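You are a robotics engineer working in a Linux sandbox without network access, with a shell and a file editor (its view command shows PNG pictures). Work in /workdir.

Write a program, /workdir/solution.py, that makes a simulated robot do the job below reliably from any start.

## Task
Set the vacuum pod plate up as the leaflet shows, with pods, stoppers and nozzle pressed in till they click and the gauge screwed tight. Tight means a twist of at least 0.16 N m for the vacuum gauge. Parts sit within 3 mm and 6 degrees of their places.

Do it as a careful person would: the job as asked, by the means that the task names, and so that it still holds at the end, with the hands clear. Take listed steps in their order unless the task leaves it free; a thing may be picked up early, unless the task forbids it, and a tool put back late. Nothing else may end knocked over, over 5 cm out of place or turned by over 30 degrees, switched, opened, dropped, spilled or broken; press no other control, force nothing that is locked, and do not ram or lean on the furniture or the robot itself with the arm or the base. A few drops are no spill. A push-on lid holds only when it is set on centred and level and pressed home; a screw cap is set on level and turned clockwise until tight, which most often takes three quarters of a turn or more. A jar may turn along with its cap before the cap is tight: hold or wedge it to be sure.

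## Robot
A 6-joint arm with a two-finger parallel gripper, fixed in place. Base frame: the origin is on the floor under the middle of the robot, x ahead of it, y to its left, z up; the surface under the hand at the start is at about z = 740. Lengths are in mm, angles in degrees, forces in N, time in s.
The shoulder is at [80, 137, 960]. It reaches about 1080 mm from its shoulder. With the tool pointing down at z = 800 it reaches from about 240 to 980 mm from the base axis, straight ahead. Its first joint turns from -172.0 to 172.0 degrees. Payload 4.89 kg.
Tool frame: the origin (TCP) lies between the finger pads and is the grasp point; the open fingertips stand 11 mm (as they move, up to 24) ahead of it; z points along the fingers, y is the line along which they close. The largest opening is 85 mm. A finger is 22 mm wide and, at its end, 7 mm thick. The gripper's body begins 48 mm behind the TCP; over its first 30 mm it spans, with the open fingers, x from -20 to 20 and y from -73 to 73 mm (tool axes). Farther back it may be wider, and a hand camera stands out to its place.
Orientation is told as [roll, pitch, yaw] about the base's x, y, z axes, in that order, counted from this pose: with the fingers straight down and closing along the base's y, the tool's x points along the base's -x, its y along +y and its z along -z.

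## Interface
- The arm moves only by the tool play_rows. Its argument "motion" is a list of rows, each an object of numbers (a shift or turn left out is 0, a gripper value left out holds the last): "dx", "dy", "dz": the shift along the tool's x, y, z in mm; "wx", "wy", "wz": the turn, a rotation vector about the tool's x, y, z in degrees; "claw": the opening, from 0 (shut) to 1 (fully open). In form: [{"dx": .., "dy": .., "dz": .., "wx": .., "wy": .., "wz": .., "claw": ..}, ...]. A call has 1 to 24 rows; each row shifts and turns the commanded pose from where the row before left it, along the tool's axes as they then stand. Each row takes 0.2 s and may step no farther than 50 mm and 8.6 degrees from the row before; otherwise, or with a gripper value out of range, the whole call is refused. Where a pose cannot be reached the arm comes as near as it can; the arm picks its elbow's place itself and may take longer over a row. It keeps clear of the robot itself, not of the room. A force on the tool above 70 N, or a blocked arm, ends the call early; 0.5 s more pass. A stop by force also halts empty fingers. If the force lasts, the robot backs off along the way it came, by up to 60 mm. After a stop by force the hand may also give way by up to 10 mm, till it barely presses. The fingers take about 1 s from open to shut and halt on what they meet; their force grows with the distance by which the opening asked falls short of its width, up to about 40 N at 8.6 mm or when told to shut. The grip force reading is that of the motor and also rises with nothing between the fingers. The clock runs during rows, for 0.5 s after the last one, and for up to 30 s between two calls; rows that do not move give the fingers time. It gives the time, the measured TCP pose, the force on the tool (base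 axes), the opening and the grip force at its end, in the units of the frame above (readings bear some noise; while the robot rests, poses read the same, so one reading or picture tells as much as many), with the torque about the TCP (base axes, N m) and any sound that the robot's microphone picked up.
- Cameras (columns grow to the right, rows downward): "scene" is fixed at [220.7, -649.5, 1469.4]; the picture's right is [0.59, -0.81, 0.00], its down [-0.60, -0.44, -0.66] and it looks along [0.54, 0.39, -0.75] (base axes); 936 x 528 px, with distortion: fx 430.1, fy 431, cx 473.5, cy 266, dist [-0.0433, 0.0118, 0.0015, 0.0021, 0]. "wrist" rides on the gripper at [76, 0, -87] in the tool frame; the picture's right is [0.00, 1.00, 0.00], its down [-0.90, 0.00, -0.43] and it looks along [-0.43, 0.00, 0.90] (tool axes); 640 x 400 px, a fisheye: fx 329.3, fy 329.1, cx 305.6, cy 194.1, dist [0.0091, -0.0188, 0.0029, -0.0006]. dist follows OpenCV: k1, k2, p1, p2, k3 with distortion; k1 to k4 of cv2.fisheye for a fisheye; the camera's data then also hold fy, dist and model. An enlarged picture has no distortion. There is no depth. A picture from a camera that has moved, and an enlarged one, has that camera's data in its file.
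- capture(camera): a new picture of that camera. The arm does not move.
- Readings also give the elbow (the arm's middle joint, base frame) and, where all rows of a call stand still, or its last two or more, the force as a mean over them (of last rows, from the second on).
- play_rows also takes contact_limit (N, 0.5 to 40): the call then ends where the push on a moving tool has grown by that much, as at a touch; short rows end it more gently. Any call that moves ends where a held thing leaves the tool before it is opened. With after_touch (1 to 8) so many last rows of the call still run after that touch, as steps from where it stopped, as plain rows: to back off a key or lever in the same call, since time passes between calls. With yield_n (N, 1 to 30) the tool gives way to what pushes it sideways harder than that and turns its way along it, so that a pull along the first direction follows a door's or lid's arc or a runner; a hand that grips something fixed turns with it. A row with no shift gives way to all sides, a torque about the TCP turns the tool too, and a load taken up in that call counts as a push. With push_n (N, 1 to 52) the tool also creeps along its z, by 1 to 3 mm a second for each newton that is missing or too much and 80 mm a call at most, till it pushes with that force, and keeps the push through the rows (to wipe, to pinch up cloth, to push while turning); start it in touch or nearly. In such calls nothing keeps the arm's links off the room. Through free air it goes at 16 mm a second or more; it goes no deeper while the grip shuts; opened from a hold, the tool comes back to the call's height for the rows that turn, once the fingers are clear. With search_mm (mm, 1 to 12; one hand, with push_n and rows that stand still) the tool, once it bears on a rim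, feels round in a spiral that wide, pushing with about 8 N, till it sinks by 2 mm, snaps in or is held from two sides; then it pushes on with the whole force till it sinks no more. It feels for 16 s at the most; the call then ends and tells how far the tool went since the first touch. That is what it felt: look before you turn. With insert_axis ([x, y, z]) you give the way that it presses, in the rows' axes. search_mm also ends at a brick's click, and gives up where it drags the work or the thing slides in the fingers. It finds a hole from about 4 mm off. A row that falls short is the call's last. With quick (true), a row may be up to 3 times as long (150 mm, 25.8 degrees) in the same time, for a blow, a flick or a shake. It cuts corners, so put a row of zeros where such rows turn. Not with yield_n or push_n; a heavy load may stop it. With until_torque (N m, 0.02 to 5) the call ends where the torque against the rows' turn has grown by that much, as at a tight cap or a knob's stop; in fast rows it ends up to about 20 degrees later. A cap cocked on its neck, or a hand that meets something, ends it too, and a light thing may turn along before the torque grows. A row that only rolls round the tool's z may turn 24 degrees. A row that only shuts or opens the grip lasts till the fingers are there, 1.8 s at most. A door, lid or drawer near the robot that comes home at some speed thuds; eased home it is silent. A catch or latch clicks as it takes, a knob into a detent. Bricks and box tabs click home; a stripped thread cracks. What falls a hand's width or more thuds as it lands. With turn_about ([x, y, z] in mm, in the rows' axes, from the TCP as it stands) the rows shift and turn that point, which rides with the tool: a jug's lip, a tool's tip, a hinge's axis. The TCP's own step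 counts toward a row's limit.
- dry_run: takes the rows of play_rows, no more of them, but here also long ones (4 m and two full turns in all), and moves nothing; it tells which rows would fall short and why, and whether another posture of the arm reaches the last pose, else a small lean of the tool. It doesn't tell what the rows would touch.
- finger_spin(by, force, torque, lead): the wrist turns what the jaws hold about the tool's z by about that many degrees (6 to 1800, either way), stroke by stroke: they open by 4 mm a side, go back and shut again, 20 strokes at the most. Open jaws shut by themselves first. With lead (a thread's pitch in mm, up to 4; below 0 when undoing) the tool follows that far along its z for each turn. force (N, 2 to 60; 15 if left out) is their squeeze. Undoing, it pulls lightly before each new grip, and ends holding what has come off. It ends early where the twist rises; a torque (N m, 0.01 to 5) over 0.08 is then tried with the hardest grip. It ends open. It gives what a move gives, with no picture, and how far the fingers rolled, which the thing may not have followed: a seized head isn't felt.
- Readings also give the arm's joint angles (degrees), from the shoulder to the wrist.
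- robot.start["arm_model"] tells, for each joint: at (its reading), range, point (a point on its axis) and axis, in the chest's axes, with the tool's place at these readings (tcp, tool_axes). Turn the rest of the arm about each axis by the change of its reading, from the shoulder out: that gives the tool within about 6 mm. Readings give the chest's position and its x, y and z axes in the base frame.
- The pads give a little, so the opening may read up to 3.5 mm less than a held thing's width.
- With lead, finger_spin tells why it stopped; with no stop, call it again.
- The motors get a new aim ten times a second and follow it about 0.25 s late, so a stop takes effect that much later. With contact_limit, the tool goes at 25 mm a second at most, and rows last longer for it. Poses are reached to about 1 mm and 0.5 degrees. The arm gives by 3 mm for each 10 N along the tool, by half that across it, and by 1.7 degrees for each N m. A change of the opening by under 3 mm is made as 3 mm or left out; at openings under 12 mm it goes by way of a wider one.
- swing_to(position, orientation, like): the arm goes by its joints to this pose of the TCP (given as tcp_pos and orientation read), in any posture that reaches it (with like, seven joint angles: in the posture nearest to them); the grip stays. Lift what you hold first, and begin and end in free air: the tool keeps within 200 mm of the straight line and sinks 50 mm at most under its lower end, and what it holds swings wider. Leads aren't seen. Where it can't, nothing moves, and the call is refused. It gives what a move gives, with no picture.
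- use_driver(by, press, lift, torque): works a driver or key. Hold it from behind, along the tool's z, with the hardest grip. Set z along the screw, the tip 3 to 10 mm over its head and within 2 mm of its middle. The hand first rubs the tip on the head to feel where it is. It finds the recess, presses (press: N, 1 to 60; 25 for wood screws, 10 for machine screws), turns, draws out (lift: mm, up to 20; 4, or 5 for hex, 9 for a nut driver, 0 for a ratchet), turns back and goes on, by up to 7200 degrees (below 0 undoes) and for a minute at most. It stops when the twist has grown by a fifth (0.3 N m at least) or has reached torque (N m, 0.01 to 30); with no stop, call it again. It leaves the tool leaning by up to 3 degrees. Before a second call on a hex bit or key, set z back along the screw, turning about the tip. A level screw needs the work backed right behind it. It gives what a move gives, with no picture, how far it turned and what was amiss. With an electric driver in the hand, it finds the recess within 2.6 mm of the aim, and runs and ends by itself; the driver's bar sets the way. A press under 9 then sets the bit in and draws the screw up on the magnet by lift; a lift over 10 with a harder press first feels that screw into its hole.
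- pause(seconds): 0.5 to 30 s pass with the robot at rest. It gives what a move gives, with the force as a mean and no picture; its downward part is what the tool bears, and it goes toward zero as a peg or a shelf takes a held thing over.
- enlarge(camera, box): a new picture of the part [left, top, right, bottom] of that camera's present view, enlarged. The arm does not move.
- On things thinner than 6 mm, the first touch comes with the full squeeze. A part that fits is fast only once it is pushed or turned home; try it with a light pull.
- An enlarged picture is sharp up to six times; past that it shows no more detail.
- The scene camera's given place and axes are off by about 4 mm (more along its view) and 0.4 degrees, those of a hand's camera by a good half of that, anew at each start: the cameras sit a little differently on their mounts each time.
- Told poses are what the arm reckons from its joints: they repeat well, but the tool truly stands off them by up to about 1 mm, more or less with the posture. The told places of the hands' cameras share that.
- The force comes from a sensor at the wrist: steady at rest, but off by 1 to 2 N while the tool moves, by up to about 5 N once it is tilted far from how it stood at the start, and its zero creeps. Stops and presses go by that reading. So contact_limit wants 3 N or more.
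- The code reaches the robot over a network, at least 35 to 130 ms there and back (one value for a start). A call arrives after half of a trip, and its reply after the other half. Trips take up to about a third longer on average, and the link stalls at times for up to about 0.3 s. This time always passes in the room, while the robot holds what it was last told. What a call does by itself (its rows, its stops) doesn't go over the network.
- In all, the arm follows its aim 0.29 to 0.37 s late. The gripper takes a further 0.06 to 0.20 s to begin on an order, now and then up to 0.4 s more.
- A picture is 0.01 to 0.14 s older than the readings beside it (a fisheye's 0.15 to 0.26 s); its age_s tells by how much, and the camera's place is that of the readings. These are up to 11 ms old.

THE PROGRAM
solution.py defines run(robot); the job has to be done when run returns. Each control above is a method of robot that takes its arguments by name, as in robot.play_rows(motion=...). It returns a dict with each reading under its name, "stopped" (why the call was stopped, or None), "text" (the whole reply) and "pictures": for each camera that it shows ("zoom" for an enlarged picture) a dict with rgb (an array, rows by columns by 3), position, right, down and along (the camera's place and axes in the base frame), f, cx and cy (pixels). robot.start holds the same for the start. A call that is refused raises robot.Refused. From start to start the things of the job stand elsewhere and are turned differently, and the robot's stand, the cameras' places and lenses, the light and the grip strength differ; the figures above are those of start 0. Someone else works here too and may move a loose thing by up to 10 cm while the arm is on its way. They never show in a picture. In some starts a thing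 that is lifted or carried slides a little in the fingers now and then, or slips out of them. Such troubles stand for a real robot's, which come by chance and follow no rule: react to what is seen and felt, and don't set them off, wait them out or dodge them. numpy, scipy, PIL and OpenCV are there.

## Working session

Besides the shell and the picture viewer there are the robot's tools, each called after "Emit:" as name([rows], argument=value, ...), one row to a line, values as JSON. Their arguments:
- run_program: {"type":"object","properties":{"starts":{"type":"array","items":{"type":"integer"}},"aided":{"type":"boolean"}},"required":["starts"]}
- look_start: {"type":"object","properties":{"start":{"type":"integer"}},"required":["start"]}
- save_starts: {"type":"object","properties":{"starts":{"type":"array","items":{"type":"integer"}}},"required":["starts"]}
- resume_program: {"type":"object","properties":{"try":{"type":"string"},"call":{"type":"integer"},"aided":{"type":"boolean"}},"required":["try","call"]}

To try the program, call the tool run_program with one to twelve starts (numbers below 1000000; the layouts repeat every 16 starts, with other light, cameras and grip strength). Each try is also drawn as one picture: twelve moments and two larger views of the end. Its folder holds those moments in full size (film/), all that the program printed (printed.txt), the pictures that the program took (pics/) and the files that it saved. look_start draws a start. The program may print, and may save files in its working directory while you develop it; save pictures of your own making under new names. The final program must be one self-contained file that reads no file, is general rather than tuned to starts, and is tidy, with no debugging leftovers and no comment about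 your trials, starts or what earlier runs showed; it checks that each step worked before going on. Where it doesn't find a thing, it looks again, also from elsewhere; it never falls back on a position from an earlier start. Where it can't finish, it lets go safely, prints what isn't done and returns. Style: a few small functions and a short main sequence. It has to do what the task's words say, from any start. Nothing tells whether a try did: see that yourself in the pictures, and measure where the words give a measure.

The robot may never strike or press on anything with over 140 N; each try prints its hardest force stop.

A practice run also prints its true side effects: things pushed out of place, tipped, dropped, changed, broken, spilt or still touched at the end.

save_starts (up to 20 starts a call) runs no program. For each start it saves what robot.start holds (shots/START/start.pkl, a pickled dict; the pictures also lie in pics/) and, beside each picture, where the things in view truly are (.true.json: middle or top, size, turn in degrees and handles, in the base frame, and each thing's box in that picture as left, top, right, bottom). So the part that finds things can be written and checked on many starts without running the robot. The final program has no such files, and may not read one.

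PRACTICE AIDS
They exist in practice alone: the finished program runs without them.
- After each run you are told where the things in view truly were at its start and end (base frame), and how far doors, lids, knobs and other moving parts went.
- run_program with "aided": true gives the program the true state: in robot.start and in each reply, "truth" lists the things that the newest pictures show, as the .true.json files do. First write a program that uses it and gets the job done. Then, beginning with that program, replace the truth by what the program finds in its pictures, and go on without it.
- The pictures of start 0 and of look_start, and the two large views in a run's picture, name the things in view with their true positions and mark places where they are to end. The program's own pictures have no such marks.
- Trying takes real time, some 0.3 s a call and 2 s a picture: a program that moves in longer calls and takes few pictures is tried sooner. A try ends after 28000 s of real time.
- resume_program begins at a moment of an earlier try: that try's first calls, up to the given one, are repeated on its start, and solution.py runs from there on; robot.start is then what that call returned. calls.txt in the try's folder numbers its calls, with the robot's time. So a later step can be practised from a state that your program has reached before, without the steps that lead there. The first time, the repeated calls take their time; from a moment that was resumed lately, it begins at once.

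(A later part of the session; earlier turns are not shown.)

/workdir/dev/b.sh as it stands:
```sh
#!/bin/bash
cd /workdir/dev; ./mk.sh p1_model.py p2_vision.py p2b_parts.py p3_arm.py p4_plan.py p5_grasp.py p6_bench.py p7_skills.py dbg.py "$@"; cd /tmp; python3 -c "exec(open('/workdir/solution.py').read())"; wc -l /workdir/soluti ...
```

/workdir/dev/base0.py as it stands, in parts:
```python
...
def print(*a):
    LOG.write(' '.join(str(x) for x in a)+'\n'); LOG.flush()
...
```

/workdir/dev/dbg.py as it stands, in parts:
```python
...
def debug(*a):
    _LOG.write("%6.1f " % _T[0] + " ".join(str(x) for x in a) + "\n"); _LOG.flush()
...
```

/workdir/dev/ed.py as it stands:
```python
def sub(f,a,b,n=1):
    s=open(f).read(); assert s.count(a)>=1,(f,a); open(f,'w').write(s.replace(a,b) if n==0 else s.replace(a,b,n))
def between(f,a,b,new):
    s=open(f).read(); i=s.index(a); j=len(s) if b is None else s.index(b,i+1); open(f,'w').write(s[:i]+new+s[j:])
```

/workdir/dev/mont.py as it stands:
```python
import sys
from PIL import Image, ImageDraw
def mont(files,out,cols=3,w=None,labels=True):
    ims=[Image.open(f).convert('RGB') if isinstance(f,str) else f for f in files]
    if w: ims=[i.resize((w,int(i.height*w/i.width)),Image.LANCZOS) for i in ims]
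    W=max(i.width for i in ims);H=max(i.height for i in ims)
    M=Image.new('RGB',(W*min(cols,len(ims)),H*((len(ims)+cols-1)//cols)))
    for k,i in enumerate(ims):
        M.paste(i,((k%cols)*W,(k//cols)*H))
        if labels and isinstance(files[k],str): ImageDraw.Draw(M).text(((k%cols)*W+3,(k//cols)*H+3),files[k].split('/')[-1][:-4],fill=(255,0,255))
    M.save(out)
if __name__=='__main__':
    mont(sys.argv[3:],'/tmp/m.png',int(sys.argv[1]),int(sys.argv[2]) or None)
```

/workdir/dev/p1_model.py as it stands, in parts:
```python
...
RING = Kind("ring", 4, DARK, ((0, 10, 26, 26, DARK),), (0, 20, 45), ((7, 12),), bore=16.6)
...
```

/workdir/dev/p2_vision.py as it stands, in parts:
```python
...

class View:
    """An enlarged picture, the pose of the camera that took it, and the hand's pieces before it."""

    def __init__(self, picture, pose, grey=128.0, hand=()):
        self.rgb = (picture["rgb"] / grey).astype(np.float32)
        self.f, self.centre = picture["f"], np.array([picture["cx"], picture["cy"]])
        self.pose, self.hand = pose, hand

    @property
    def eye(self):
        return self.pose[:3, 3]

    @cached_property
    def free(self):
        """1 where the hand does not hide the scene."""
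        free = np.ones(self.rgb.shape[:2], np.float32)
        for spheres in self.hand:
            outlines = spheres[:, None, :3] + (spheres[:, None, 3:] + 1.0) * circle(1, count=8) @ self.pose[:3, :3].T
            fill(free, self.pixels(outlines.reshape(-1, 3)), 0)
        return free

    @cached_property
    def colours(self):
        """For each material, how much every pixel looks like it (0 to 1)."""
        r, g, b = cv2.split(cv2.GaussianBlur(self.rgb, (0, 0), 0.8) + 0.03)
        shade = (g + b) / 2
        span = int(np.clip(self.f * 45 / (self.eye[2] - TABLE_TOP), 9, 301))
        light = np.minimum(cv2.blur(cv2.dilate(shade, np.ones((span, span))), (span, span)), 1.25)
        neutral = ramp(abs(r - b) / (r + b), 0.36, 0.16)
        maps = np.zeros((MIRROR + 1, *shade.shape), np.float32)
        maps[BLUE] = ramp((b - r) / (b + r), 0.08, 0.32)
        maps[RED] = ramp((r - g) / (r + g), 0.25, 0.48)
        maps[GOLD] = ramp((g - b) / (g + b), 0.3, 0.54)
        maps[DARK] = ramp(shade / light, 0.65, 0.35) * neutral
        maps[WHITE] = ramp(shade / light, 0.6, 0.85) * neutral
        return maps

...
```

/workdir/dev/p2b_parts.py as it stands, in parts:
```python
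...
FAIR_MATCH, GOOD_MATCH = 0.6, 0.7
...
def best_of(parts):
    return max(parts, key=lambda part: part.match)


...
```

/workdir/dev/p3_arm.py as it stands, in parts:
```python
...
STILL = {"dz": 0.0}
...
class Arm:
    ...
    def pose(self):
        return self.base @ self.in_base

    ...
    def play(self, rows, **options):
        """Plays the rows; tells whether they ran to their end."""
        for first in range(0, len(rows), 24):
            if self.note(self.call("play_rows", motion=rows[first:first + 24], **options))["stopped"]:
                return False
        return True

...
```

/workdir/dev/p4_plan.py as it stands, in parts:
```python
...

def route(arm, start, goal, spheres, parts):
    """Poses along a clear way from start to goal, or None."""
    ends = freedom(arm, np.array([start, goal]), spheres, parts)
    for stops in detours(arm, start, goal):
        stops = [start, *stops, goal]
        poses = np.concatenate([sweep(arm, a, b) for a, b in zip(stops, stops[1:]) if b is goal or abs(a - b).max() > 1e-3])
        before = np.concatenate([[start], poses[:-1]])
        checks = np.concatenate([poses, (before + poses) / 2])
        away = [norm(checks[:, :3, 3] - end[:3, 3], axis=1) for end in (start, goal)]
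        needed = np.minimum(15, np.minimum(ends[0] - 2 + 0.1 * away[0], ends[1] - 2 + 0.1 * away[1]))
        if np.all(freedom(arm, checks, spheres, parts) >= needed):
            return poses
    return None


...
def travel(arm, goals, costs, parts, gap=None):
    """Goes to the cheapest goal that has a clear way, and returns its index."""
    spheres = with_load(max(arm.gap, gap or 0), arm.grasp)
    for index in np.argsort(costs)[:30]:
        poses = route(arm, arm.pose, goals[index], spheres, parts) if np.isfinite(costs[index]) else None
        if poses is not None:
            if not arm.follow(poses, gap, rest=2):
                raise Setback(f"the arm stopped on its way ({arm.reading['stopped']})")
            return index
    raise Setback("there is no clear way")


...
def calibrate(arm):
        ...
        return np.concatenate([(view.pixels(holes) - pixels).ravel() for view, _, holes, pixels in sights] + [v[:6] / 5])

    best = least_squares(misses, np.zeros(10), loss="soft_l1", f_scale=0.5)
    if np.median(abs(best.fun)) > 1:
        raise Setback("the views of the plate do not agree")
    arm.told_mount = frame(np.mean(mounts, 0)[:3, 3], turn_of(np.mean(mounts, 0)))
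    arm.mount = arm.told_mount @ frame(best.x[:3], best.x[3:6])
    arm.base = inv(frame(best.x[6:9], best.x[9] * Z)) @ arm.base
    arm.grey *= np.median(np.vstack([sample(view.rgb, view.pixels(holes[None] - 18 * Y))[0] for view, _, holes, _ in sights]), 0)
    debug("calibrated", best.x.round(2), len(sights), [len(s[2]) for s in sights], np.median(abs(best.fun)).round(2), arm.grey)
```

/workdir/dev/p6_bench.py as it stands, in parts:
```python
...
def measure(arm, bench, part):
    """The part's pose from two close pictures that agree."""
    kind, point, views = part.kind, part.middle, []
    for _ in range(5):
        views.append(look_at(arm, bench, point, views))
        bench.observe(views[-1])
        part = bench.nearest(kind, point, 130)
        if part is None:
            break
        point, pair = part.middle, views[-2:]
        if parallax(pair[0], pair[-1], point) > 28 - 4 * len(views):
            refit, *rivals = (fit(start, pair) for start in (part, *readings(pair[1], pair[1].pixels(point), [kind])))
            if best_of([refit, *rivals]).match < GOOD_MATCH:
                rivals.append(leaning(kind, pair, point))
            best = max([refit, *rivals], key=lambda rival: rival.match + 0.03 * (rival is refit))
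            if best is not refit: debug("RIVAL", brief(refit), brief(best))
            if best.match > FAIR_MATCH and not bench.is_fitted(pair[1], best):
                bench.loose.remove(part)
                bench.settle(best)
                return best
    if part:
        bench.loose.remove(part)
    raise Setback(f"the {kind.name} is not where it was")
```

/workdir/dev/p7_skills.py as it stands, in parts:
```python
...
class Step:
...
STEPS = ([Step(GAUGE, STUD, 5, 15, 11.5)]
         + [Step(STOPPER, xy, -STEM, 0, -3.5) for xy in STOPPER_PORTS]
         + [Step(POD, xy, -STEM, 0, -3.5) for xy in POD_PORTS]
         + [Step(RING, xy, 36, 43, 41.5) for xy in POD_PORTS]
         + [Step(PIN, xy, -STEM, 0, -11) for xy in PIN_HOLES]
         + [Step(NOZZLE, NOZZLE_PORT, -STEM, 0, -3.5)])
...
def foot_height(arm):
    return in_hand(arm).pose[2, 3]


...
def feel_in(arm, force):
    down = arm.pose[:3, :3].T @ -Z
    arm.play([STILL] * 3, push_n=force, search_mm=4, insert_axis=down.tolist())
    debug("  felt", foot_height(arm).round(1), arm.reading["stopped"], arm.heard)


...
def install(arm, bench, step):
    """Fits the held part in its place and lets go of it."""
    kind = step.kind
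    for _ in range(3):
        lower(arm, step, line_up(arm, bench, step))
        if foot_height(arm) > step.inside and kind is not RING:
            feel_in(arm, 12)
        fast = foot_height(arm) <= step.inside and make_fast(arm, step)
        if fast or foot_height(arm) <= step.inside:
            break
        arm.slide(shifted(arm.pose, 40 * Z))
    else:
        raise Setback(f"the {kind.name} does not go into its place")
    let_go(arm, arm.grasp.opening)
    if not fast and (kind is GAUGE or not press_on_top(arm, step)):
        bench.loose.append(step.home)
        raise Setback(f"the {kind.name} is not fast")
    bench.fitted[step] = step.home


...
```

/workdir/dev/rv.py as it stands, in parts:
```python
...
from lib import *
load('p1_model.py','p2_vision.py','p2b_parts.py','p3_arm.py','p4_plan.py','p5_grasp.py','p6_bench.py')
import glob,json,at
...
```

```bash
cd /workdir/dev; python3 - <<'E'
from ed import *
f='p4_plan.py'
sub(f,'def route(arm, start, goal, spheres, parts):\n    """Poses along a clear way from start to goal, or None."""','def route(arm, start, goal, spheres, parts, margin):\n    """Poses along a way from start to goal that keeps the margin, or None."""')
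sub(f,'needed = np.minimum(15, ','needed = np.minimum(margin, ')
sub(f,'''    for index in np.argsort(costs)[:30]:
        poses = route(arm, arm.pose, goals[index], spheres, parts) if''','''    for margin, index in itertools.product((15, 6), np.argsort(costs)[:30]):
        poses = route(arm, arm.pose, goals[index], spheres, parts, margin) if''')
sub('p6_bench.py','if best_of([refit, *rivals]).match < GOOD_MATCH:','if refit.match < GOOD_MATCH or min(abs(refit.tilt - tilt) for tilt in kind.tilts) > 8:')
E
./b.sh
```

```text
1668 /workdir/solution.py
```

Emit:
run_program(starts=[7,14,15,22,24,29,16,17,18,19,25,21])

```text
start 7: the program ran to its end; ended at 1249 s after 450 calls; force stops 0; side effects: none; picture: runs/015_start7/film.png
truly, at the start (base frame, mm): seal ring middle [487.0, -188.0, 754.0], turned 102.0 degrees; seal ring middle [481.0, -337.0, 754.0], turned 38.0 degrees; seal ring middle [652.0, -197.0, 754.0], turned 119.0 degrees; seal ring middle [646.0, -294.0, 754.0], turned -66.0 degrees; stop pin middle [565.0, 400.0, 788.0], turned -90.0 degrees; stop pin middle [565.0, 340.0, 788.0], turned -90.0 degrees; stop pin middle [565.0, 280.0, 788.0], turned -90.0 degrees; vacuum pod middle [640.0, 390.0, 781.0], turned -90.0 degrees; vacuum pod middle [725.0, 390.0, 781.0], turned -90.0 degrees; vacuum pod middle [456.0, 332.0, 768.0], turned -105.0 degrees; vacuum pod middle [725.0, 300.0, 781.0], turned -90.0 degrees; port stopper middle [521.0, -269.0, 764.0], turned 123.0 degrees; port stopper middle [763.0, -350.0, 764.0], turned -9.0 degrees; hose nozzle middle [751.0, -153.0, 761.0], turned -60.0 degrees; vacuum gauge middle [561.0, -356.0, 765.0], turned -14.0 degrees; pod plate middle [620.0, 40.0, 770.0], turned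 -90.0 degrees
truly, at the end (base frame, mm): seal ring middle [645.0, 55.0, 819.0], turned 81.0 degrees; seal ring middle [561.0, 56.0, 819.0], turned 82.0 degrees; seal ring middle [646.0, 136.0, 819.0], turned 148.0 degrees; seal ring middle [561.0, 135.0, 819.0], turned -19.0 degrees; stop pin middle [602.0, 183.0, 799.0], turned -160.0 degrees; stop pin middle [710.0, 55.0, 799.0], turned -94.0 degrees; stop pin middle [711.0, 135.0, 799.0], turned -76.0 degrees; vacuum pod middle [645.0, 55.0, 793.0], turned -120.0 degrees; vacuum pod middle [560.0, 55.0, 793.0], turned -105.0 degrees; vacuum pod middle [560.0, 135.0, 793.0], turned -105.0 degrees; vacuum pod middle [645.0, 135.0, 793.0], turned -100.0 degrees; port stopper middle [645.0, -25.0, 779.0], turned 150.0 degrees; port stopper middle [560.0, -25.0, 779.0], turned 28.0 degrees; hose nozzle middle [680.0, -88.0, 791.0], turned 138.0 degrees; vacuum gauge middle [558.0, -88.0, 798.0], turned -11.0 degrees; pod plate middle [620.0, 40.0, 770.0], turned -90.0 degrees

start 14: the program did not end by itself; ended at 96 s after 41 calls; force stops 0; side effects: none; picture: runs/015_start14/film.png
truly, at the start (base frame, mm): seal ring middle [512.0, -507.0, 751.0], turned -173.0 degrees; seal ring middle [521.0, -400.0, 754.0], turned -56.0 degrees; seal ring middle [640.0, -350.0, 754.0], turned -90.0 degrees; seal ring middle [697.0, -489.0, 754.0], turned -25.0 degrees; stop pin middle [615.0, 250.0, 788.0], turned -90.0 degrees; stop pin middle [615.0, 190.0, 788.0], turned -90.0 degrees; stop pin middle [615.0, 130.0, 788.0], turned -90.0 degrees; vacuum pod middle [551.0, 231.0, 777.0], turned -13.0 degrees; vacuum pod middle [778.0, 390.0, 768.0], turned 80.0 degrees; vacuum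 pod middle [527.0, 141.0, 777.0], turned -143.0 degrees; vacuum pod middle [775.0, 150.0, 781.0], turned -90.0 degrees; port stopper middle [894.0, -352.0, 752.0], turned 96.0 degrees; port stopper middle [775.0, -410.0, 768.0], turned -90.0 degrees; hose nozzle middle [597.0, -489.0, 761.0], turned 91.0 degrees; vacuum gauge middle [710.0, -395.0, 765.0], turned -90.0 degrees; pod plate middle [670.0, -110.0, 770.0], turned -90.0 degrees
truly, at the end (base frame, mm): seal ring middle [512.0, -507.0, 751.0], turned -173.0 degrees; seal ring middle [521.0, -400.0, 754.0], turned -56.0 degrees; seal ring middle [640.0, -350.0, 754.0], turned -90.0 degrees; seal ring middle [697.0, -489.0, 754.0], turned -25.0 degrees; stop pin middle [615.0, 250.0, 788.0], turned -90.0 degrees; stop pin middle [615.0, 190.0, 788.0], turned -90.0 degrees; stop pin middle [615.0, 130.0, 788.0], turned -90.0 degrees; vacuum pod middle [551.0, 231.0, 777.0], turned -13.0 degrees; vacuum pod middle [778.0, 390.0, 768.0], turned 80.0 degrees; vacuum pod middle [527.0, 141.0, 777.0], turned -143.0 degrees; vacuum pod middle [775.0, 150.0, 781.0], turned -90.0 degrees; port stopper middle [894.0, -352.0, 752.0], turned 96.0 degrees; port stopper middle [775.0, -410.0, 768.0], turned -90.0 degrees; hose nozzle middle [597.0, -489.0, 761.0], turned 91.0 degrees; vacuum gauge middle [710.0, -395.0, 765.0], turned -90.0 degrees; cracked rubber mount middle [593.0, -755.0, 768.0], turned -90.0 degrees

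start 15: the simulator could not run this start; take another

start 22: the program ran to its end; ended at 1528 s after 596 calls; force stops 0; side effects: none; picture: runs/015_start22/film.png
truly, at the start (base frame, mm): seal ring middle [576.0, -286.0, 754.0], turned 149.0 degrees; seal ring middle [564.0, -408.0, 751.0], turned -73.0 degrees; seal ring middle [690.0, -250.0, 754.0], turned -90.0 degrees; seal ring middle [676.0, -379.0, 754.0], turned 21.0 degrees; stop pin middle [665.0, 350.0, 788.0], turned -90.0 degrees; stop pin middle [665.0, 290.0, 788.0], turned -90.0 degrees; stop pin middle [665.0, 230.0, 788.0], turned -90.0 degrees; vacuum pod middle [588.0, 332.0, 777.0], turned 68.0 degrees; vacuum pod middle [743.0, 473.0, 768.0], turned 151.0 degrees; vacuum pod middle [740.0, 250.0, 781.0], turned -90.0 degrees; vacuum pod middle [577.0, 248.0, 777.0], turned -8.0 degrees; port stopper middle [750.0, -367.0, 764.0], turned 125.0 degrees; port stopper middle [829.0, -494.0, 752.0], turned 3.0 degrees; hose nozzle middle [948.0, -259.0, 752.0], turned -3.0 degrees; vacuum gauge middle [760.0, -295.0, 765.0], turned -90.0 degrees; cracked rubber mount middle [507.0, -655.0, 768.0], turned -90.0 degrees
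truly, at the end (base frame, mm): seal ring middle [745.0, 4.0, 819.0], turned -175.0 degrees; seal ring middle [660.0, 5.0, 819.0], turned -13.0 degrees; seal ring middle [745.0, 85.0, 819.0], turned -65.0 degrees; seal ring middle [660.0, 85.0, 819.0], turned 69.0 degrees; stop pin middle [702.0, 133.0, 799.0], turned -148.0 degrees; stop pin middle [811.0, 5.0, 799.0], turned -77.0 degrees; stop pin middle [810.0, 85.0, 799.0], turned -83.0 degrees; vacuum pod middle [660.0, 85.0, 793.0], turned 48.0 degrees; vacuum pod middle [660.0, 5.0, 793.0], turned -72.0 degrees; vacuum pod middle [745.0, 85.0, 793.0], turned -100.0 degrees; vacuum pod middle [745.0, 5.0, 793.0], turned -35.0 degrees; port stopper middle [745.0, -75.0, 779.0], turned 142.0 degrees; port stopper middle [660.0, -75.0, 779.0], turned -15.0 degrees; hose nozzle middle [780.0, -138.0, 791.0], turned -114.0 degrees; vacuum gauge middle [658.0, -138.0, 798.0], turned -76.0 degrees; pod plate middle [720.0, -10.0, 770.0], turned -90.0 degrees

start 24: the program ran to its end; ended at 1431 s after 500 calls; force stops 0; side effects: none; picture: runs/015_start24/film.png
truly, at the start (base frame, mm): seal ring middle [462.0, -349.0, 753.0], turned 30.0 degrees; seal ring middle [461.0, -469.0, 753.0], turned -81.0 degrees; seal ring middle [590.0, -400.0, 754.0], turned -90.0 degrees; seal ring middle [664.0, -469.0, 754.0], turned -124.0 degrees; stop pin middle [565.0, 200.0, 788.0], turned -90.0 degrees; stop pin middle [565.0, 140.0, 788.0], turned -90.0 degrees; stop pin middle [565.0, 80.0, 788.0], turned -90.0 degrees; vacuum pod middle [673.0, 276.0, 764.0], turned -5.0 degrees; vacuum pod middle [498.0, 207.0, 777.0], turned -129.0 degrees; vacuum pod middle [478.0, 57.0, 777.0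], turned -151.0 degrees; vacuum pod middle [725.0, 100.0, 781.0], turned -90.0 degrees; port stopper middle [774.0, -474.0, 755.0], turned -39.0 degrees; port stopper middle [577.0, -554.0, 764.0], turned 105.0 degrees; hose nozzle middle [578.0, -506.0, 761.0], turned 40.0 degrees; vacuum gauge middle [440.0, -225.0, 760.0], turned -116.0 degrees; pod parts board middle [615.0, -160.0, 753.0], turned -90.0 degrees
truly, at the end (base frame, mm): seal ring middle [559.0, -65.0, 819.0], turned 69.0 degrees; seal ring middle [559.0, -145.0, 819.0], turned -47.0 degrees; seal ring middle [644.0, -65.0, 819.0], turned -49.0 degrees; seal ring middle [644.0, -145.0, 819.0], turned -86.0 degrees; stop pin middle [602.0, -17.0, 799.0], turned -110.0 degrees; stop pin middle [710.0, -145.0, 799.0], turned -108.0 degrees; stop pin middle [709.0, -65.0, 799.0], turned -120.0 degrees; vacuum pod middle [560.0, -145.0, 793.0], turned -80.0 degrees; vacuum pod middle [560.0, -65.0, 793.0], turned -162.0 degrees; vacuum pod middle [645.0, -145.0, 793.0], turned -133.0 degrees; vacuum pod middle [645.0, -65.0, 793.0], turned -108.0 degrees; port stopper middle [644.0, -225.0, 779.0], turned -32.0 degrees; port stopper middle [559.0, -225.0, 779.0], turned 133.0 degrees; hose nozzle middle [679.0, -288.0, 791.0], turned 170.0 degrees; vacuum gauge middle [557.0, -288.0, 798.0], turned -73.0 degrees; pod plate middle [620.0, -160.0, 770.0], turned -90.0 degrees

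start 29: the simulator could not run this start; take another

start 16: the program ran to its end; ended at 1582 s after 607 calls; force stops 0; side effects: none; picture: runs/015_start16/film.png
truly, at the start (base frame, mm): seal ring middle [459.0, -315.0, 752.0], turned 148.0 degrees; seal ring middle [466.0, -186.0, 754.0], turned -166.0 degrees; seal ring middle [555.0, -462.0, 753.0], turned -159.0 degrees; seal ring middle [577.0, -338.0, 754.0], turned 86.0 degrees; stop pin middle [565.0, 300.0, 788.0], turned -90.0 degrees; stop pin middle [565.0, 240.0, 788.0], turned -90.0 degrees; stop pin middle [565.0, 180.0, 788.0], turned -90.0 degrees; vacuum pod middle [472.0, 285.0, 777.0], turned 27.0 degrees; vacuum pod middle [647.0, 427.0, 768.0], turned 27.0 degrees; vacuum pod middle [433.0, -56.0, 764.0], turned -101.0 degrees; vacuum pod middle [796.0, 253.0, 764.0], turned 82.0 degrees; port stopper middle [671.0, -405.0, 761.0], turned 103.0 degrees; port stopper middle [456.0, -413.0, 755.0], turned 177.0 degrees; hose nozzle middle [642.0, -404.0, 761.0], turned 153.0 degrees; vacuum gauge middle [676.0, -350.0, 765.0], turned 178.0 degrees
truly, at the end (base frame, mm): seal ring middle [560.0, 35.0, 819.0], turned -161.0 degrees; seal ring middle [645.0, 35.0, 819.0], turned -152.0 degrees; seal ring middle [561.0, -45.0, 819.0], turned -122.0 degrees; seal ring middle [645.0, -45.0, 819.0], turned 82.0 degrees; stop pin middle [710.0, -45.0, 799.0], turned -104.0 degrees; stop pin middle [602.0, 83.0, 799.0], turned -168.0 degrees; stop pin middle [710.0, 35.0, 799.0], turned -94.0 degrees; vacuum pod middle [645.0, 35.0, 793.0], turned 3.0 degrees; vacuum pod middle [560.0, -45.0, 793.0], turned 44.0 degrees; vacuum pod middle [645.0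, -45.0, 793.0], turned -22.0 degrees; vacuum pod middle [560.0, 35.0, 793.0], turned -42.0 degrees; port stopper middle [560.0, -125.0, 779.0], turned 98.0 degrees; port stopper middle [645.0, -125.0, 779.0], turned -148.0 degrees; hose nozzle middle [681.0, -188.0, 791.0], turned -148.0 degrees; vacuum gauge middle [558.0, -188.0, 798.0], turned 174.0 degrees; pod plate middle [620.0, -60.0, 770.0], turned -90.0 degrees

start 17: the program did not end by itself; ended at 234 s after 66 calls; force stops 0; side effects: none; picture: runs/015_start17/film.png
truly, at the start (base frame, mm): seal ring middle [494.0, -286.0, 754.0], turned -141.0 degrees; seal ring middle [505.0, -385.0, 754.0], turned -90.0 degrees; seal ring middle [590.0, -300.0, 754.0], turned -90.0 degrees; seal ring middle [658.0, -455.0, 754.0], turned -33.0 degrees; stop pin middle [565.0, 300.0, 788.0], turned -90.0 degrees; stop pin middle [565.0, 240.0, 788.0], turned -90.0 degrees; stop pin middle [565.0, 180.0, 788.0], turned -90.0 degrees; vacuum pod middle [508.0, 170.0, 777.0], turned -159.0 degrees; vacuum pod middle [725.0, 290.0, 781.0], turned -90.0 degrees; vacuum pod middle [493.0, 271.0, 777.0], turned -157.0 degrees; vacuum pod middle [725.0, 200.0, 781.0], turned -90.0 degrees; port stopper middle [564.0, -423.0, 764.0], turned 111.0 degrees; port stopper middle [649.0, -285.0, 764.0], turned -85.0 degrees; hose nozzle middle [766.0, -565.0, 752.0], turned -80.0 degrees; vacuum gauge middle [469.0, -453.0, 765.0], turned 7.0 degrees
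truly, at the end (base frame, mm): seal ring middle [494.0, -286.0, 754.0], turned -141.0 degrees; seal ring middle [505.0, -385.0, 754.0], turned -90.0 degrees; seal ring middle [590.0, -300.0, 754.0], turned -90.0 degrees; seal ring middle [658.0, -455.0, 754.0], turned -33.0 degrees; stop pin middle [565.0, 300.0, 788.0], turned -90.0 degrees; stop pin middle [565.0, 240.0, 788.0], turned -90.0 degrees; stop pin middle [565.0, 180.0, 788.0], turned -90.0 degrees; vacuum pod middle [508.0, 170.0, 777.0], turned -159.0 degrees; vacuum pod middle [493.0, 271.0, 777.0], turned -157.0 degrees; vacuum pod middle [725.0, 200.0, 781.0], turned -90.0 degrees; port stopper middle [564.0, -423.0, 764.0], turned 111.0 degrees; port stopper middle [649.0, -285.0, 764.0], turned -85.0 degrees; hose nozzle middle [766.0, -565.0, 752.0], turned -80.0 degrees; vacuum gauge middle [558.0, -188.0, 798.0], turned 53.0 degrees; pod plate middle [620.0, -60.0, 770.0], turned -90.0 degrees; leaflet middle [875.0, -66.0, 873.0], turned -90.0 degrees

start 18: the program ran to its end; ended at 1384 s after 543 calls; force stops 0; side effects: none; picture: runs/015_start18/film.png
truly, at the start (base frame, mm): seal ring middle [455.0, -165.0, 751.0], turned 179.0 degrees; seal ring middle [507.0, -267.0, 754.0], turned -96.0 degrees; seal ring middle [457.0, -409.0, 751.0], turned -91.0 degrees; seal ring middle [585.0, -349.0, 754.0], turned -105.0 degrees; stop pin middle [565.0, 350.0, 788.0], turned -90.0 degrees; stop pin middle [565.0, 290.0, 788.0], turned -90.0 degrees; stop pin middle [565.0, 230.0, 788.0], turned -90.0 degrees; vacuum pod middle [494.0, 304.0, 777.0], turned 164.0 degrees; vacuum pod middle [499.0, 384.0, 777.0], turned -119.0 degrees; vacuum pod middle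 [470.0, 203.0, 777.0], turned 95.0 degrees; vacuum pod middle [725.0, 250.0, 781.0], turned -90.0 degrees; port stopper middle [811.0, -296.0, 755.0], turned -34.0 degrees; port stopper middle [673.0, -299.0, 764.0], turned -166.0 degrees; hose nozzle middle [601.0, -241.0, 761.0], turned 105.0 degrees; vacuum gauge middle [667.0, -353.0, 765.0], turned 88.0 degrees; pod plate middle [620.0, -10.0, 770.0], turned -90.0 degrees
truly, at the end (base frame, mm): seal ring middle [645.0, 85.0, 819.0], turned -113.0 degrees; seal ring middle [645.0, 5.0, 819.0], turned -58.0 degrees; seal ring middle [560.0, 5.0, 819.0], turned -36.0 degrees; seal ring middle [560.0, 85.0, 819.0], turned -77.0 degrees; stop pin middle [602.0, 134.0, 799.0], turned -120.0 degrees; stop pin middle [710.0, 5.0, 799.0], turned -121.0 degrees; stop pin middle [710.0, 85.0, 799.0], turned -166.0 degrees; vacuum pod middle [560.0, 85.0, 793.0], turned 144.0 degrees; vacuum pod middle [560.0, 5.0, 793.0], turned -149.0 degrees; vacuum pod middle [645.0, 5.0, 793.0], turned 71.0 degrees; vacuum pod middle [645.0, 85.0, 793.0], turned -100.0 degrees; port stopper middle [560.0, -75.0, 779.0], turned 36.0 degrees; port stopper middle [645.0, -75.0, 779.0], turned -147.0 degrees; hose nozzle middle [680.0, -138.0, 791.0], turned -138.0 degrees; vacuum gauge middle [558.0, -138.0, 798.0], turned 63.0 degrees; pod plate middle [620.0, -10.0, 770.0], turned -90.0 degrees

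start 19: the simulator could not run this start; take another

start 25: the program ran to its end; ended at 1427 s after 543 calls; force stops 0; side effects: none; picture: runs/015_start25/film.png
truly, at the start (base frame, mm): seal ring middle [546.0, -312.0, 754.0], turned -11.0 degrees; seal ring middle [497.0, -395.0, 754.0], turned -163.0 degrees; seal ring middle [463.0, -19.0, 754.0], turned 163.0 degrees; seal ring middle [621.0, -390.0, 754.0], turned -26.0 degrees; stop pin middle [565.0, 300.0, 788.0], turned -90.0 degrees; stop pin middle [565.0, 240.0, 788.0], turned -90.0 degrees; stop pin middle [565.0, 180.0, 788.0], turned -90.0 degrees; vacuum pod middle [640.0, 290.0, 781.0], turned -90.0 degrees; vacuum pod middle [744.0, 435.0, 768.0], turned 48.0 degrees; vacuum pod middle [640.0, 200.0, 781.0], turned -90.0 degrees; vacuum pod middle [514.0, 268.0, 777.0], turned -10.0 degrees; port stopper middle [647.0, -459.0, 764.0], turned 120.0 degrees; port stopper middle [605.0, -284.0, 764.0], turned -4.0 degrees; hose nozzle middle [841.0, -323.0, 752.0], turned 7.0 degrees; vacuum gauge middle [432.0, -159.0, 763.0], turned 91.0 degrees; pod parts board middle [615.0, -60.0, 753.0], turned -90.0 degrees
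truly, at the end (base frame, mm): seal ring middle [644.0, -45.0, 819.0], turned 16.0 degrees; seal ring middle [560.0, -45.0, 819.0], turned -134.0 degrees; seal ring middle [645.0, 35.0, 819.0], turned -145.0 degrees; seal ring middle [560.0, 35.0, 819.0], turned 10.0 degrees; stop pin middle [602.0, 84.0, 799.0], turned -114.0 degrees; stop pin middle [710.0, -44.0, 799.0], turned -118.0 degrees; stop pin middle [710.0, 35.0, 799.0], turned -108.0 degrees; vacuum pod middle [645.0, -45.0, 793.0], turned -120.0 degrees; vacuum pod middle [560.0, -45.0, 793.0], turned 32.0 degrees; vacuum pod middle [645.0, 35.0, 793.0], turned -110.0 degrees; vacuum pod middle [560.0, 35.0, 793.0], turned -39.0 degrees; port stopper middle [560.0, -125.0, 779.0], turned 140.0 degrees; port stopper middle [645.0, -125.0, 779.0], turned 15.0 degrees; hose nozzle middle [680.0, -188.0, 791.0], turned -114.0 degrees; vacuum gauge middle [558.0, -188.0, 798.0], turned 114.0 degrees; pod plate middle [620.0, -60.0, 770.0], turned -90.0 degrees

start 21: the program ran to its end; ended at 1451 s after 522 calls; force stops 0; side effects: none; picture: runs/015_start21/film.png
truly, at the start (base frame, mm): seal ring middle [855.0, 54.0, 752.0], turned 86.0 degrees; seal ring middle [771.0, 85.0, 754.0], turned -45.0 degrees; seal ring middle [940.0, 150.0, 754.0], turned -69.0 degrees; seal ring middle [831.0, 145.0, 754.0], turned -45.0 degrees; stop pin middle [329.0, 612.0, 788.0], turned -45.0 degrees; stop pin middle [371.0, 569.0, 788.0], turned -45.0 degrees; stop pin middle [414.0, 527.0, 788.0], turned -45.0 degrees; vacuum pod middle [276.0, 736.0, 768.0], turned 145.0 degrees; vacuum pod middle [441.0, 816.0, 764.0], turned -2.0 degrees; vacuum pod middle [385.0, 454.0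, 777.0], turned -109.0 degrees; vacuum pod middle [240.0, 593.0, 768.0], turned 45.0 degrees; port stopper middle [591.0, 187.0, 752.0], turned -77.0 degrees; port stopper middle [803.0, 204.0, 764.0], turned -148.0 degrees; hose nozzle middle [699.0, 163.0, 761.0], turned 137.0 degrees; vacuum gauge middle [861.0, 234.0, 765.0], turned -131.0 degrees
truly, at the end (base frame, mm): seal ring middle [569.0, 363.0, 819.0], turned 118.0 degrees; seal ring middle [629.0, 424.0, 819.0], turned -12.0 degrees; seal ring middle [513.0, 420.0, 819.0], turned -71.0 degrees; seal ring middle [573.0, 481.0, 819.0], turned -13.0 degrees; stop pin middle [509.0, 484.0, 799.0], turned -15.0 degrees; stop pin middle [675.0, 470.0, 799.0], turned -36.0 degrees; stop pin middle [619.0, 526.0, 799.0], turned -14.0 degrees; vacuum pod middle [569.0, 364.0, 793.0], turned -21.0 degrees; vacuum pod middle [513.0, 421.0, 793.0], turned -9.0 degrees; vacuum pod middle [573.0, 481.0, 793.0], turned -121.0 degrees; vacuum pod middle [629.0, 424.0, 793.0], turned 14.0 degrees; port stopper middle [626.0, 307.0, 779.0], turned -65.0 degrees; port stopper middle [686.0, 367.0, 779.0], turned -130.0 degrees; hose nozzle middle [755.0, 347.0, 791.0], turned -29.0 degrees; vacuum gauge middle [669.0, 261.0, 798.0], turned -117.0 degrees; pod plate middle [622.0, 396.0, 770.0], turned -45.0 degrees
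```

```bash
cd /workdir/runs; for s in 14 17; do cat 015_start$s/printed.txt; tail -4 015_start$s/log.txt | cut -c1-200; done; cat 015*/printed.txt | head -20; grep -H SETBACK 015*/log.txt | cut -c1-140; ls -d 015*
```

```text
  84.9 STEP gauge (128, -62) 0
  84.9   call 37
  91.2 observed stopper(300,104,-11 t3 a-0 m0.82 v2) nozzle(378,-73,-18 t90 a-180 m0.73 v2) ring(240,-31,-25 t2 a0 m0.84 v2) gauge(285,40,-13 t1 a-0 m0.78 v2) ring(379,27,-24 t1 a-0 m0.81 v2)
  95.6 observed stopper(300,105,-10 t3 a-0 m0.84 v2) stopper(242,224,-26 t69 a-93 m0.82 v2) ring(379,26,-24 t2 a-0 m0.80 v2) gauge(285,40,-13 t1 a-0 m0.84 v2) ring(240,-31,-25 t2 a0 m0.85 v2)
 225.9   checked gauge 0.82 [-0.67 -0.34 -0.81] 0.3
 225.9 STEP stopper (65, 25) 0
 225.9   call 62
 228.2 observed stopper(225,29,-14 t1 a-0 m0.92 v2) ring(240,-30,-23 t2 a-0 m0.87 v2)
015_start22/log.txt:1079.2 SETBACK the ring does not go into its place
015_start22/log.txt:1152.9 SETBACK the ring does not go into its place
015_start24/log.txt: 872.8 SETBACK the arm stopped on its way (stopped in row 1: the held thing left the tool; the commanded pose is now the
015_start25/log.txt: 796.8 SETBACK the pod has moved
015_start14
015_start15
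015_start16
015_start17
015_start18
015_start19
015_start21
015_start22
015_start24
015_start25
015_start29
015_start7
```

```bash
cd /workdir/dev; python3 - <<'E'
from ed import *
f='p2_vision.py'
sub(f,'''class View:
''','''def recent(method):
    """A large property, kept for the last few objects only."""
    return property(lru_cache(4)(method))


class View:
''')
sub(f,'''        self.rgb = (picture["rgb"] / grey).astype(np.float32)
''','''        self.raw, self.grey = picture["rgb"], grey
''')
sub(f,'''    @cached_property
    def free(self):''','''    @recent
    def rgb(self):
        return self.raw / np.float32(self.grey)

    @recent
    def free(self):''')
sub(f,'''    @cached_property
    def colours(self):''','''    @recent
    def colours(self):''')
sub(f,'free = np.ones(self.rgb.shape[:2], np.float32)','free = np.ones(self.raw.shape[:2], np.float32)')
sub('p4_plan.py','    arm.grey *= np.median(','    arm.grey = arm.grey * np.median(')
E
python3 -c "
import numpy as np
print((np.zeros((2,2,3),np.uint8)/np.float32(128.)).dtype,(np.zeros((2,2,3),np.uint8)/np.float32(np.array([1.,2,3]))).dtype, np.__version__)"
cd ../runs; for s in 15 19 29; do tail -n 2 015_start$s/log.txt | cut -c1-150; done; grep -B22 -A6 "SETBACK" 015_start22/log.txt | cut -c1-170 | head -80
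```

```text
float32 float32 2.3.5
 385.1   call 113
 388.6 observed pod(-260,21,3 t0 a0 m0.89 v1) pod(-350,21,4 t0 a0 m0.85 v2) pin(-240,-54,10 t0 a-0 m0.84 v2) pin(-360,-54,11 t0 a-0 m0.88 v2) pin(-300
 338.5 STEP pod (-95, 25) 0
 338.5   call 114
 273.4   call 62
 276.6 observed stopper(358,55,-16 t69 a-89 m0.86 v2) stopper(394,-10,-13 t0 a-0 m0.77 v2) ring(383,-107,-23 t1 a-0 m0.82 v2)
1000.1   check 0.89 [-0.02 -0.18 -0.29] 1.1 0.95
1006.6   grip -0.4 12.5 29.9 [0.7, -0.3, 1.4]
1011.9   holes 1 [ 0.29 -0.04  0.  ]
1011.9   in hand 0.82 1 edge 0.91 0.91 [-0.59 -0.16  0.11] [ 0.72 -0.79  0.  ] gap 12.5
1018.3   lowered 40.2 [-0.19  0.01  4.16] [0.0, 0.2, 1.8] stopped in row 5: the force on the tool 
1026.5   checked ring 0.75 [ 0.01 -0.47  0.93] 1.5
1026.5 STEP ring (-15, -60) 0
1026.5   call 350
1031.2 observed ring(398,-158,-27 t13 a-50 m0.74 v2)
1034.3 observed ring(398,-158,-26 t13 a-50 m0.74 v2)
1041.5 pick ring(398,-158,-26 t13 a-51 m0.74 v2) slant 0 12 cost 11.1 tool [-0.14  0.17 -0.98] y [0.77 0.63 0.  ]
1042.6   check 0.75 [-0.09  0.03 -0.47] 0.6 0.95
1049.0   grip 0.7 12.2 30.0 [0.8, 0.1, 1.2]
1054.0   holes 1 [1.5  0.54 0.  ]
1054.0   in hand 0.9 1 edge 0.92 0.92 [0.22 0.12 1.08] [-1.31  0.21 -0.  ] gap 12.2
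1060.0   lowered 41.9 [-0.49 -0.24  5.9 ] [0.1, 0.5, 1.2] stopped in row 6: the force on the tool 
1063.0   holes 1 [-0.47 -0.07  0.  ]
1063.0   in hand 0.9 1 edge 0.92 0.92 [-0.04  0.02  0.08] [-0.07  0.01  0.  ] gap 12.2
1068.9   lowered 42.5 [-0.58  0.52  6.6 ] [-0.8, -0.2, 1.9] stopped in row 5: the force on the tool 
1071.8   holes 1 [-0.13  0.03  0.  ]
1071.8   in hand 0.89 1 edge 0.91 0.91 [-0.    0.01  0.01] [ 0.01 -0.01  0.  ] gap 12.2
1077.7   lowered 42.2 [0.25 0.3  6.19] [-0.5, 0.2, 1.0] stopped in row 5: the force on the tool 
1079.2 SETBACK the ring does not go into its place
1079.2 STEP ring (-15, -60) 1
1081.0 recover pull_clear 12.2 29.9
1083.9 recover set_down 12.2 29.7
1083.9   in hand 0.9 1 edge 0.91 0.91 [0.   0.01 0.01] [ 0.02  0.01 -0.  ] gap 12.2
1087.4   in hand 0.9 1 edge 0.92 0.92 [0.01 0.   0.01] [-0.03 -0.03  0.  ] gap 12.2
1091.2   set down [  -0.26 -229.84  -32.37] 0 dz -0.4 stopped in row 6: the force on the tool  [0.7, 0.3, 1.9]
1094.2   call 392
1096.8 observed
1107.3 observed ring(-12,-225,-10 t56 a-163 m0.68 v1)
1111.6 observed ring(-1,-230,-35 t2 a-0 m0.80 v2)
1116.7 pick ring(-0,-230,-34 t1 a0 m0.77 v2) slant 0 12 cost 9.9 tool [ 0.02 -0.01 -1.  ] y [-0.06  1.   -0.01]
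1117.8   check 0.79 [-0.07  0.33  0.28] 1.0 0.97
1124.1   grip 0.1 11.8 29.5 [0.2, -0.5, 1.5]
1128.2   holes 0 None
1128.2   in hand 0.86 1 edge 0.9 0.9 [-0.46 -0.21 -0.3 ] [-0.76 -0.21 -0.  ] gap 11.8
1133.9   lowered 42.2 [-0.33  0.19  6.17] [-0.1, -0.3, 1.6] stopped in row 5: the force on the tool 
1136.8   holes 0 None
1136.8   in hand 0.86 1 edge 0.9 0.9 [0.   0.03 0.02] [-0.13  0.03 -0.  ] gap 11.8
1142.7   lowered 41.7 [ 0.08 -0.44  5.71] [0.4, 0.5, 1.2] stopped in row 6: the force on the tool 
1145.6   holes 0 None
1145.6   in hand 0.86 1 edge 0.9 0.9 [ 0.01 -0.   -0.04] [ 0.04 -0.03  0.  ] gap 11.8
1151.5   lowered 41.8 [-0.15  0.28  5.86] [-0.1, -0.1, 1.4] stopped in row 6: the force on the tool 
1152.9 SETBACK the ring does not go into its place
1152.9 STEP ring (-15, -60) 2
1154.8 recover pull_clear 11.8 29.9
1157.9 recover set_down 11.8 29.9
1157.9   in hand 0.91 1 edge 0.92 0.92 [-0.01  0.02  0.05] [-0.14  0.07 -0.  ] gap 11.8
1162.1   in hand 0.91 1 edge 0.92 0.92 [-0.01  0.01  0.06] [ 0.   -0.03  0.  ] gap 11.8
1166.0   set down [   0.4  -230.24  -32.79] 0 dz -0.8 stopped in row 7: the force on the tool  [0.3, 0.1, 0.6]
```

```bash
cd /workdir/runs; python3 - <<'E'
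import glob,re
for run in sorted(glob.glob('01[35]*')):
    L=open(run+'/log.txt').read().split('\n'); out=[]; ring=False
    for l in L:
        if 'STEP' in l: ring='ring' in l
        if ring and 'in hand' in l: dz=re.findall(r'\[([^\]]*)\]',l)[0].split()
        if ring and ' pick ' in l: cost=re.search(r'cost (\S+)',l)[1]; t=re.search(r' t(\d+)',l)[1]
        if ring and 'lowered' in l: out.append('%s(t%s dz%.1f)'%(l.split()[2],t,float(dz[2])))
    print(run[4:],*out)
E
grep -A14 "1166.0" 015_start22/log.txt | cut -c1-150; cd ../dev;  python3 mont.py 3 420 ../runs/015_start22/k*held_1054* ../runs/015_start22/k*held_1128* ../runs/015_start22/k*held_1011*
```

```text
start10 41.2(t0 dz0.8) 36.6(t19 dz0.3) 37.2(t1 dz0.3) 40.8(t16 dz0.1)
start11 37.5(t1 dz-0.1) 38.1(t18 dz-0.7) 37.3(t1 dz0.2) 41.1(t1 dz0.6)
start12 37.8(t1 dz0.2) 39.5(t1 dz1.0) 39.2(t1 dz1.1) 39.9(t1 dz0.1)
start13 36.4(t16 dz0.6) 36.9(t1 dz-0.1) 36.9(t2 dz0.1) 41.1(t1 dz-1.3)
start4 36.9(t1 dz0.2) 36.4(t1 dz0.8) 36.7(t1 dz0.4) 37.3(t16 dz0.4)
start5 36.9(t1 dz-0.4) 36.9(t1 dz-0.2) 35.7(t1 dz1.1) 36.7(t16 dz0.1)
start6 39.4(t0 dz1.1) 36.2(t1 dz1.3) 37.6(t1 dz0.0) 37.4(t14 dz0.4)
start8 36.9(t0 dz0.1) 41.8(t0 dz-0.8) 41.3(t0 dz-0.0) 40.9(t18 dz0.1) 41.0(t18 dz0.7)
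start14
start15
start16 39.1(t1 dz0.2) 36.6(t1 dz0.2) 42.9(t16 dz0.1) 41.7(t16 dz-0.3) 41.2(t16 dz-0.0) 37.4(t19 dz-0.6)
start17
start18 39.7(t14 dz-0.1) 37.0(t1 dz0.3) 36.7(t1 dz0.2) 37.3(t13 dz-0.1)
start19
start21 37.6(t1 dz-0.8) 36.9(t1 dz0.1) 37.4(t1 dz-0.1) 40.7(t16 dz0.1)
start22 41.6(t1 dz0.2) 41.0(t1 dz0.1) 37.7(t1 dz0.5) 40.2(t1 dz0.1) 41.9(t13 dz1.1) 42.5(t13 dz0.1) 42.2(t13 dz0.0) 42.2(t1 dz-0.3) 41.7(t1 dz0.0) 41.8(t1 dz-0.0) 40.8(t1 dz0.2)
start24 36.5(t1 dz0.5) 36.5(t1 dz0.7) 36.1(t18 dz1.0) 36.3(t18 dz1.0)
start25 41.1(t2 dz1.2) 38.3(t2 dz1.1) 41.0(t1 dz0.8) 35.8(t2 dz0.9)
start29
start7 36.0(t1 dz1.4) 40.2(t0 dz0.8) 36.6(t1 dz0.7) 36.8(t2 dz0.4)
1166.0   set down [   0.4  -230.24  -32.79] 0 dz -0.8 stopped in row 7: the force on the tool  [0.3, 0.1, 0.6]
1168.9   call 436
1171.6 observed
1194.1 observed ring(1,-230,-34 t2 a-0 m0.78 v2)
1198.2 observed ring(0,-230,-33 t1 a0 m0.78 v2)
1215.4 pick ring(0,-230,-33 t1 a0 m0.78 v2) slant 0 12 cost 9.3 tool [ 0.02 -0.   -1.  ] y [-0.21  0.98 -0.01]
1216.5   check 0.77 [-0.15  0.25 -0.51] 0.8 0.97
1222.8   grip 0.4 12.5 29.4 [0.1, 0.0, 0.7]
1226.7   holes 0 None
1226.7   in hand 0.85 1 edge 0.9 0.9 [-0.55 -0.13  0.24] [ 0.06 -0.5   0.  ] gap 12.5
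1232.7   lowered 40.8 [-0.16  0.09  4.86] [0.7, 0.3, 0.6] stopped in row 6: the force on the tool 
1240.9   checked ring 0.76 [-1.04 -0.63  0.79] 1.6
1240.9 STEP pin (-95, 90) 0
1240.9   call 461
1244.2 observed pin(-241,-55,13 t1 a-0 m0.91 v2) pin(-361,-55,11 t1 a0 m0.85 v2) pin(-301,-56,12 t1 a-0 m0.83 v2)
```

View /tmp/m.png

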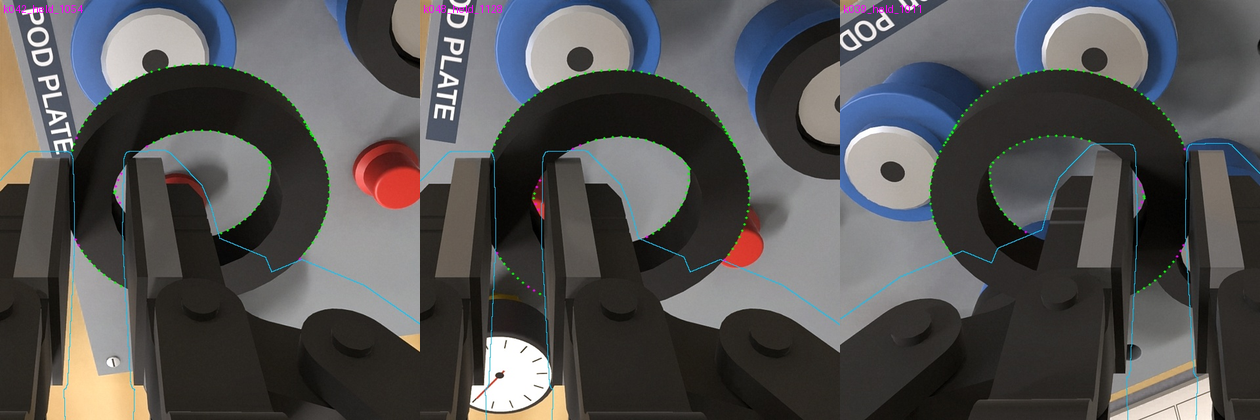

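```bash
cd /workdir/dev; python3 - <<'E'
from ed import *
f='p7_skills.py'
sub(f,'''        if foot_height(arm) > step.inside and kind is not RING:
            feel_in(arm, 12)''','''        if foot_height(arm) > step.inside:
            feel_in(arm, 8 if kind is RING else 12)''')
sub(f,'''    down = arm.pose[:3, :3].T @ -Z
    arm.play([STILL] * 3, push_n''','''    down = arm.pose[:3, :3].T @ -Z
    before = arm.pose
    arm.play([STILL] * 3, push_n''')
sub(f,'debug("  felt", foot_height(arm).round(1),','debug("  felt", foot_height(arm).round(1), (arm.pose - before)[:3, 3],')
sub(f,'Step(RING, xy, 36, 43, 41.5)','Step(RING, xy, 36, 43, 40)')
E
cat > r.py <<'E'
RESUME=("015_start22", 350)
STEPS_ALL=STEPS
_co=carry_out
def carry_out(arm,bench,step):
    if step.kind is RING: _co(arm,bench,step)
E
./b.sh r.py; grep "checked pod\|checked ring\|holes" ../runs/015_start22/log.txt | head -24
```

```text
1683 /workdir/solution.py
 244.0   holes 2 [-0.02  0.02  0.  ]
 449.4   holes 6 [ 0.08 -0.17  0.  ]
 521.5   holes 3 [-0.08  0.22  0.  ]
 590.6   holes 4 [-0.2   0.07  0.  ]
 609.0   checked pod 0.91 [0.04 0.17 0.43] 0.2
 668.5   holes 5 [0.34 0.26 0.  ]
 687.1   checked pod 0.88 [-0.39 -0.42  1.6 ] 0.7
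 732.0   holes 3 [-0.07  0.03  0.  ]
 751.0   checked pod 0.9 [ 0.01 -0.01  0.45] 0.4
 859.8   holes 2 [0.21 0.3  0.  ]
 879.6   checked pod 0.89 [-0.12 -0.43  0.66] 0.4
 913.5   holes 2 [ 0.27 -0.31  0.  ]
 923.1   holes 1 [ 0.91  0.66 -0.  ]
 937.5   checked ring 0.79 [-1.5  -0.6   0.86] 1.8
 963.5   holes 1 [-1.62 -0.47  0.  ]
 979.4   checked ring 0.75 [ 0.61 -0.44  1.05] 1.2
1011.9   holes 1 [ 0.29 -0.04  0.  ]
1026.5   checked ring 0.75 [ 0.01 -0.47  0.93] 1.5
1054.0   holes 1 [1.5  0.54 0.  ]
1063.0   holes 1 [-0.47 -0.07  0.  ]
1071.8   holes 1 [-0.13  0.03  0.  ]
1128.2   holes 0 None
1136.8   holes 0 None
1145.6   holes 0 None
```

Emit:
resume_program(try="015_start22", call=350)

```text
start 22: the program ran to its end; ended at 1073 s after 28 calls; force stops 0; side effects: none; picture: runs/016_start22/film.png
truly, at the start (base frame, mm): seal ring middle [576.0, -286.0, 754.0], turned 149.0 degrees; seal ring middle [564.0, -408.0, 751.0], turned -73.0 degrees; seal ring middle [690.0, -250.0, 754.0], turned -90.0 degrees; seal ring middle [676.0, -379.0, 754.0], turned 21.0 degrees; stop pin middle [665.0, 350.0, 788.0], turned -90.0 degrees; stop pin middle [665.0, 290.0, 788.0], turned -90.0 degrees; stop pin middle [665.0, 230.0, 788.0], turned -90.0 degrees; vacuum pod middle [588.0, 332.0, 777.0], turned 68.0 degrees; vacuum pod middle [743.0, 473.0, 768.0], turned 151.0 degrees; vacuum pod middle [740.0, 250.0, 781.0], turned -90.0 degrees; vacuum pod middle [577.0, 248.0, 777.0], turned -8.0 degrees; port stopper middle [750.0, -367.0, 764.0], turned 125.0 degrees; port stopper middle [829.0, -494.0, 752.0], turned 3.0 degrees; hose nozzle middle [948.0, -259.0, 752.0], turned -3.0 degrees; vacuum gauge middle [760.0, -295.0,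 765.0], turned -90.0 degrees; cracked rubber mount middle [507.0, -655.0, 768.0], turned -90.0 degrees
truly, at the end (base frame, mm): seal ring middle [745.0, 4.0, 819.0], turned -175.0 degrees; seal ring middle [660.0, 4.0, 819.0], turned -28.0 degrees; seal ring middle [745.0, 85.0, 819.0], turned -65.0 degrees; seal ring middle [660.0, 85.0, 819.0], turned 69.0 degrees; stop pin middle [665.0, 350.0, 788.0], turned -90.0 degrees; stop pin middle [665.0, 290.0, 788.0], turned -90.0 degrees; stop pin middle [665.0, 230.0, 788.0], turned -90.0 degrees; vacuum pod middle [660.0, 85.0, 793.0], turned 48.0 degrees; vacuum pod middle [660.0, 5.0, 793.0], turned -72.0 degrees; vacuum pod middle [745.0, 85.0, 793.0], turned -100.0 degrees; vacuum pod middle [745.0, 5.0, 793.0], turned -35.0 degrees; port stopper middle [745.0, -75.0, 779.0], turned 142.0 degrees; port stopper middle [660.0, -75.0, 779.0], turned -15.0 degrees; hose nozzle middle [948.0, -259.0, 752.0], turned -3.0 degrees; vacuum gauge middle [658.0, -138.0, 798.0], turned -76.0 degrees; pod plate middle [720.0, -10.0, 770.0], turned -90.0 degrees
not done: pin at (-95, 90)
not done: pin at (-15, 90)
not done: pin at (-143, -18)
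not done: nozzle at (128, 60)
```

```bash
cd /workdir/runs; cut -c1-220 016_start22/log.txt
```

```text
1027.7 LOOSE nozzle(250,229,-26 t91 a175 m0.76 v0) pin(-361,-55,11 t1 a-0 m0.88 v0) pin(-300,-55,11 t0 a-0 m0.82 v0) pin(-240,-54,12 t1 a0 m0.90 v0) ring(398,-157,-28 t13 a-51 m0.69 v0)
1027.7 missing []
1027.7 STEP ring (-15, -60) 0
1027.7   call 351
1031.3 observed ring(397,-158,-28 t13 a-44 m0.72 v2)
1034.1 observed ring(398,-157,-26 t13 a-52 m0.71 v2)
1038.4 pick ring(398,-157,-26 t13 a-52 m0.71 v2) slant 0 12 cost 11.1 tool [-0.14  0.18 -0.97] y [ 0.79  0.61 -0.  ]
1039.3   check 0.75 [-0.19 -0.07 -0.32] 0.6 0.95
1044.6   grip 0.3 12.2 29.7 [-0.2, 0.1, 1.7]
1049.1   holes 1 [1.33 0.27 0.  ]
1049.1   in hand 0.9 1 edge 0.92 0.92 [0.18 0.01 0.41] [-0.68 -0.48 -0.  ] gap 12.2
1054.0   lowered 42.2 [ 0.23 -0.22  6.18] [-0.5, -0.4, 1.1] stopped in row 6: the force on the tool 
1062.9   felt 37.6 [-1.3 -1.5 -4.9] stopped in row 3: it sank and bears again, or is held from two sides; the commanded pose is now the measured one 
1069.7   checked ring 0.71 [-0.82 -0.69  0.86] 1.1
1071.5 final [0.85, 0.84, 0.84, 0.8]
```

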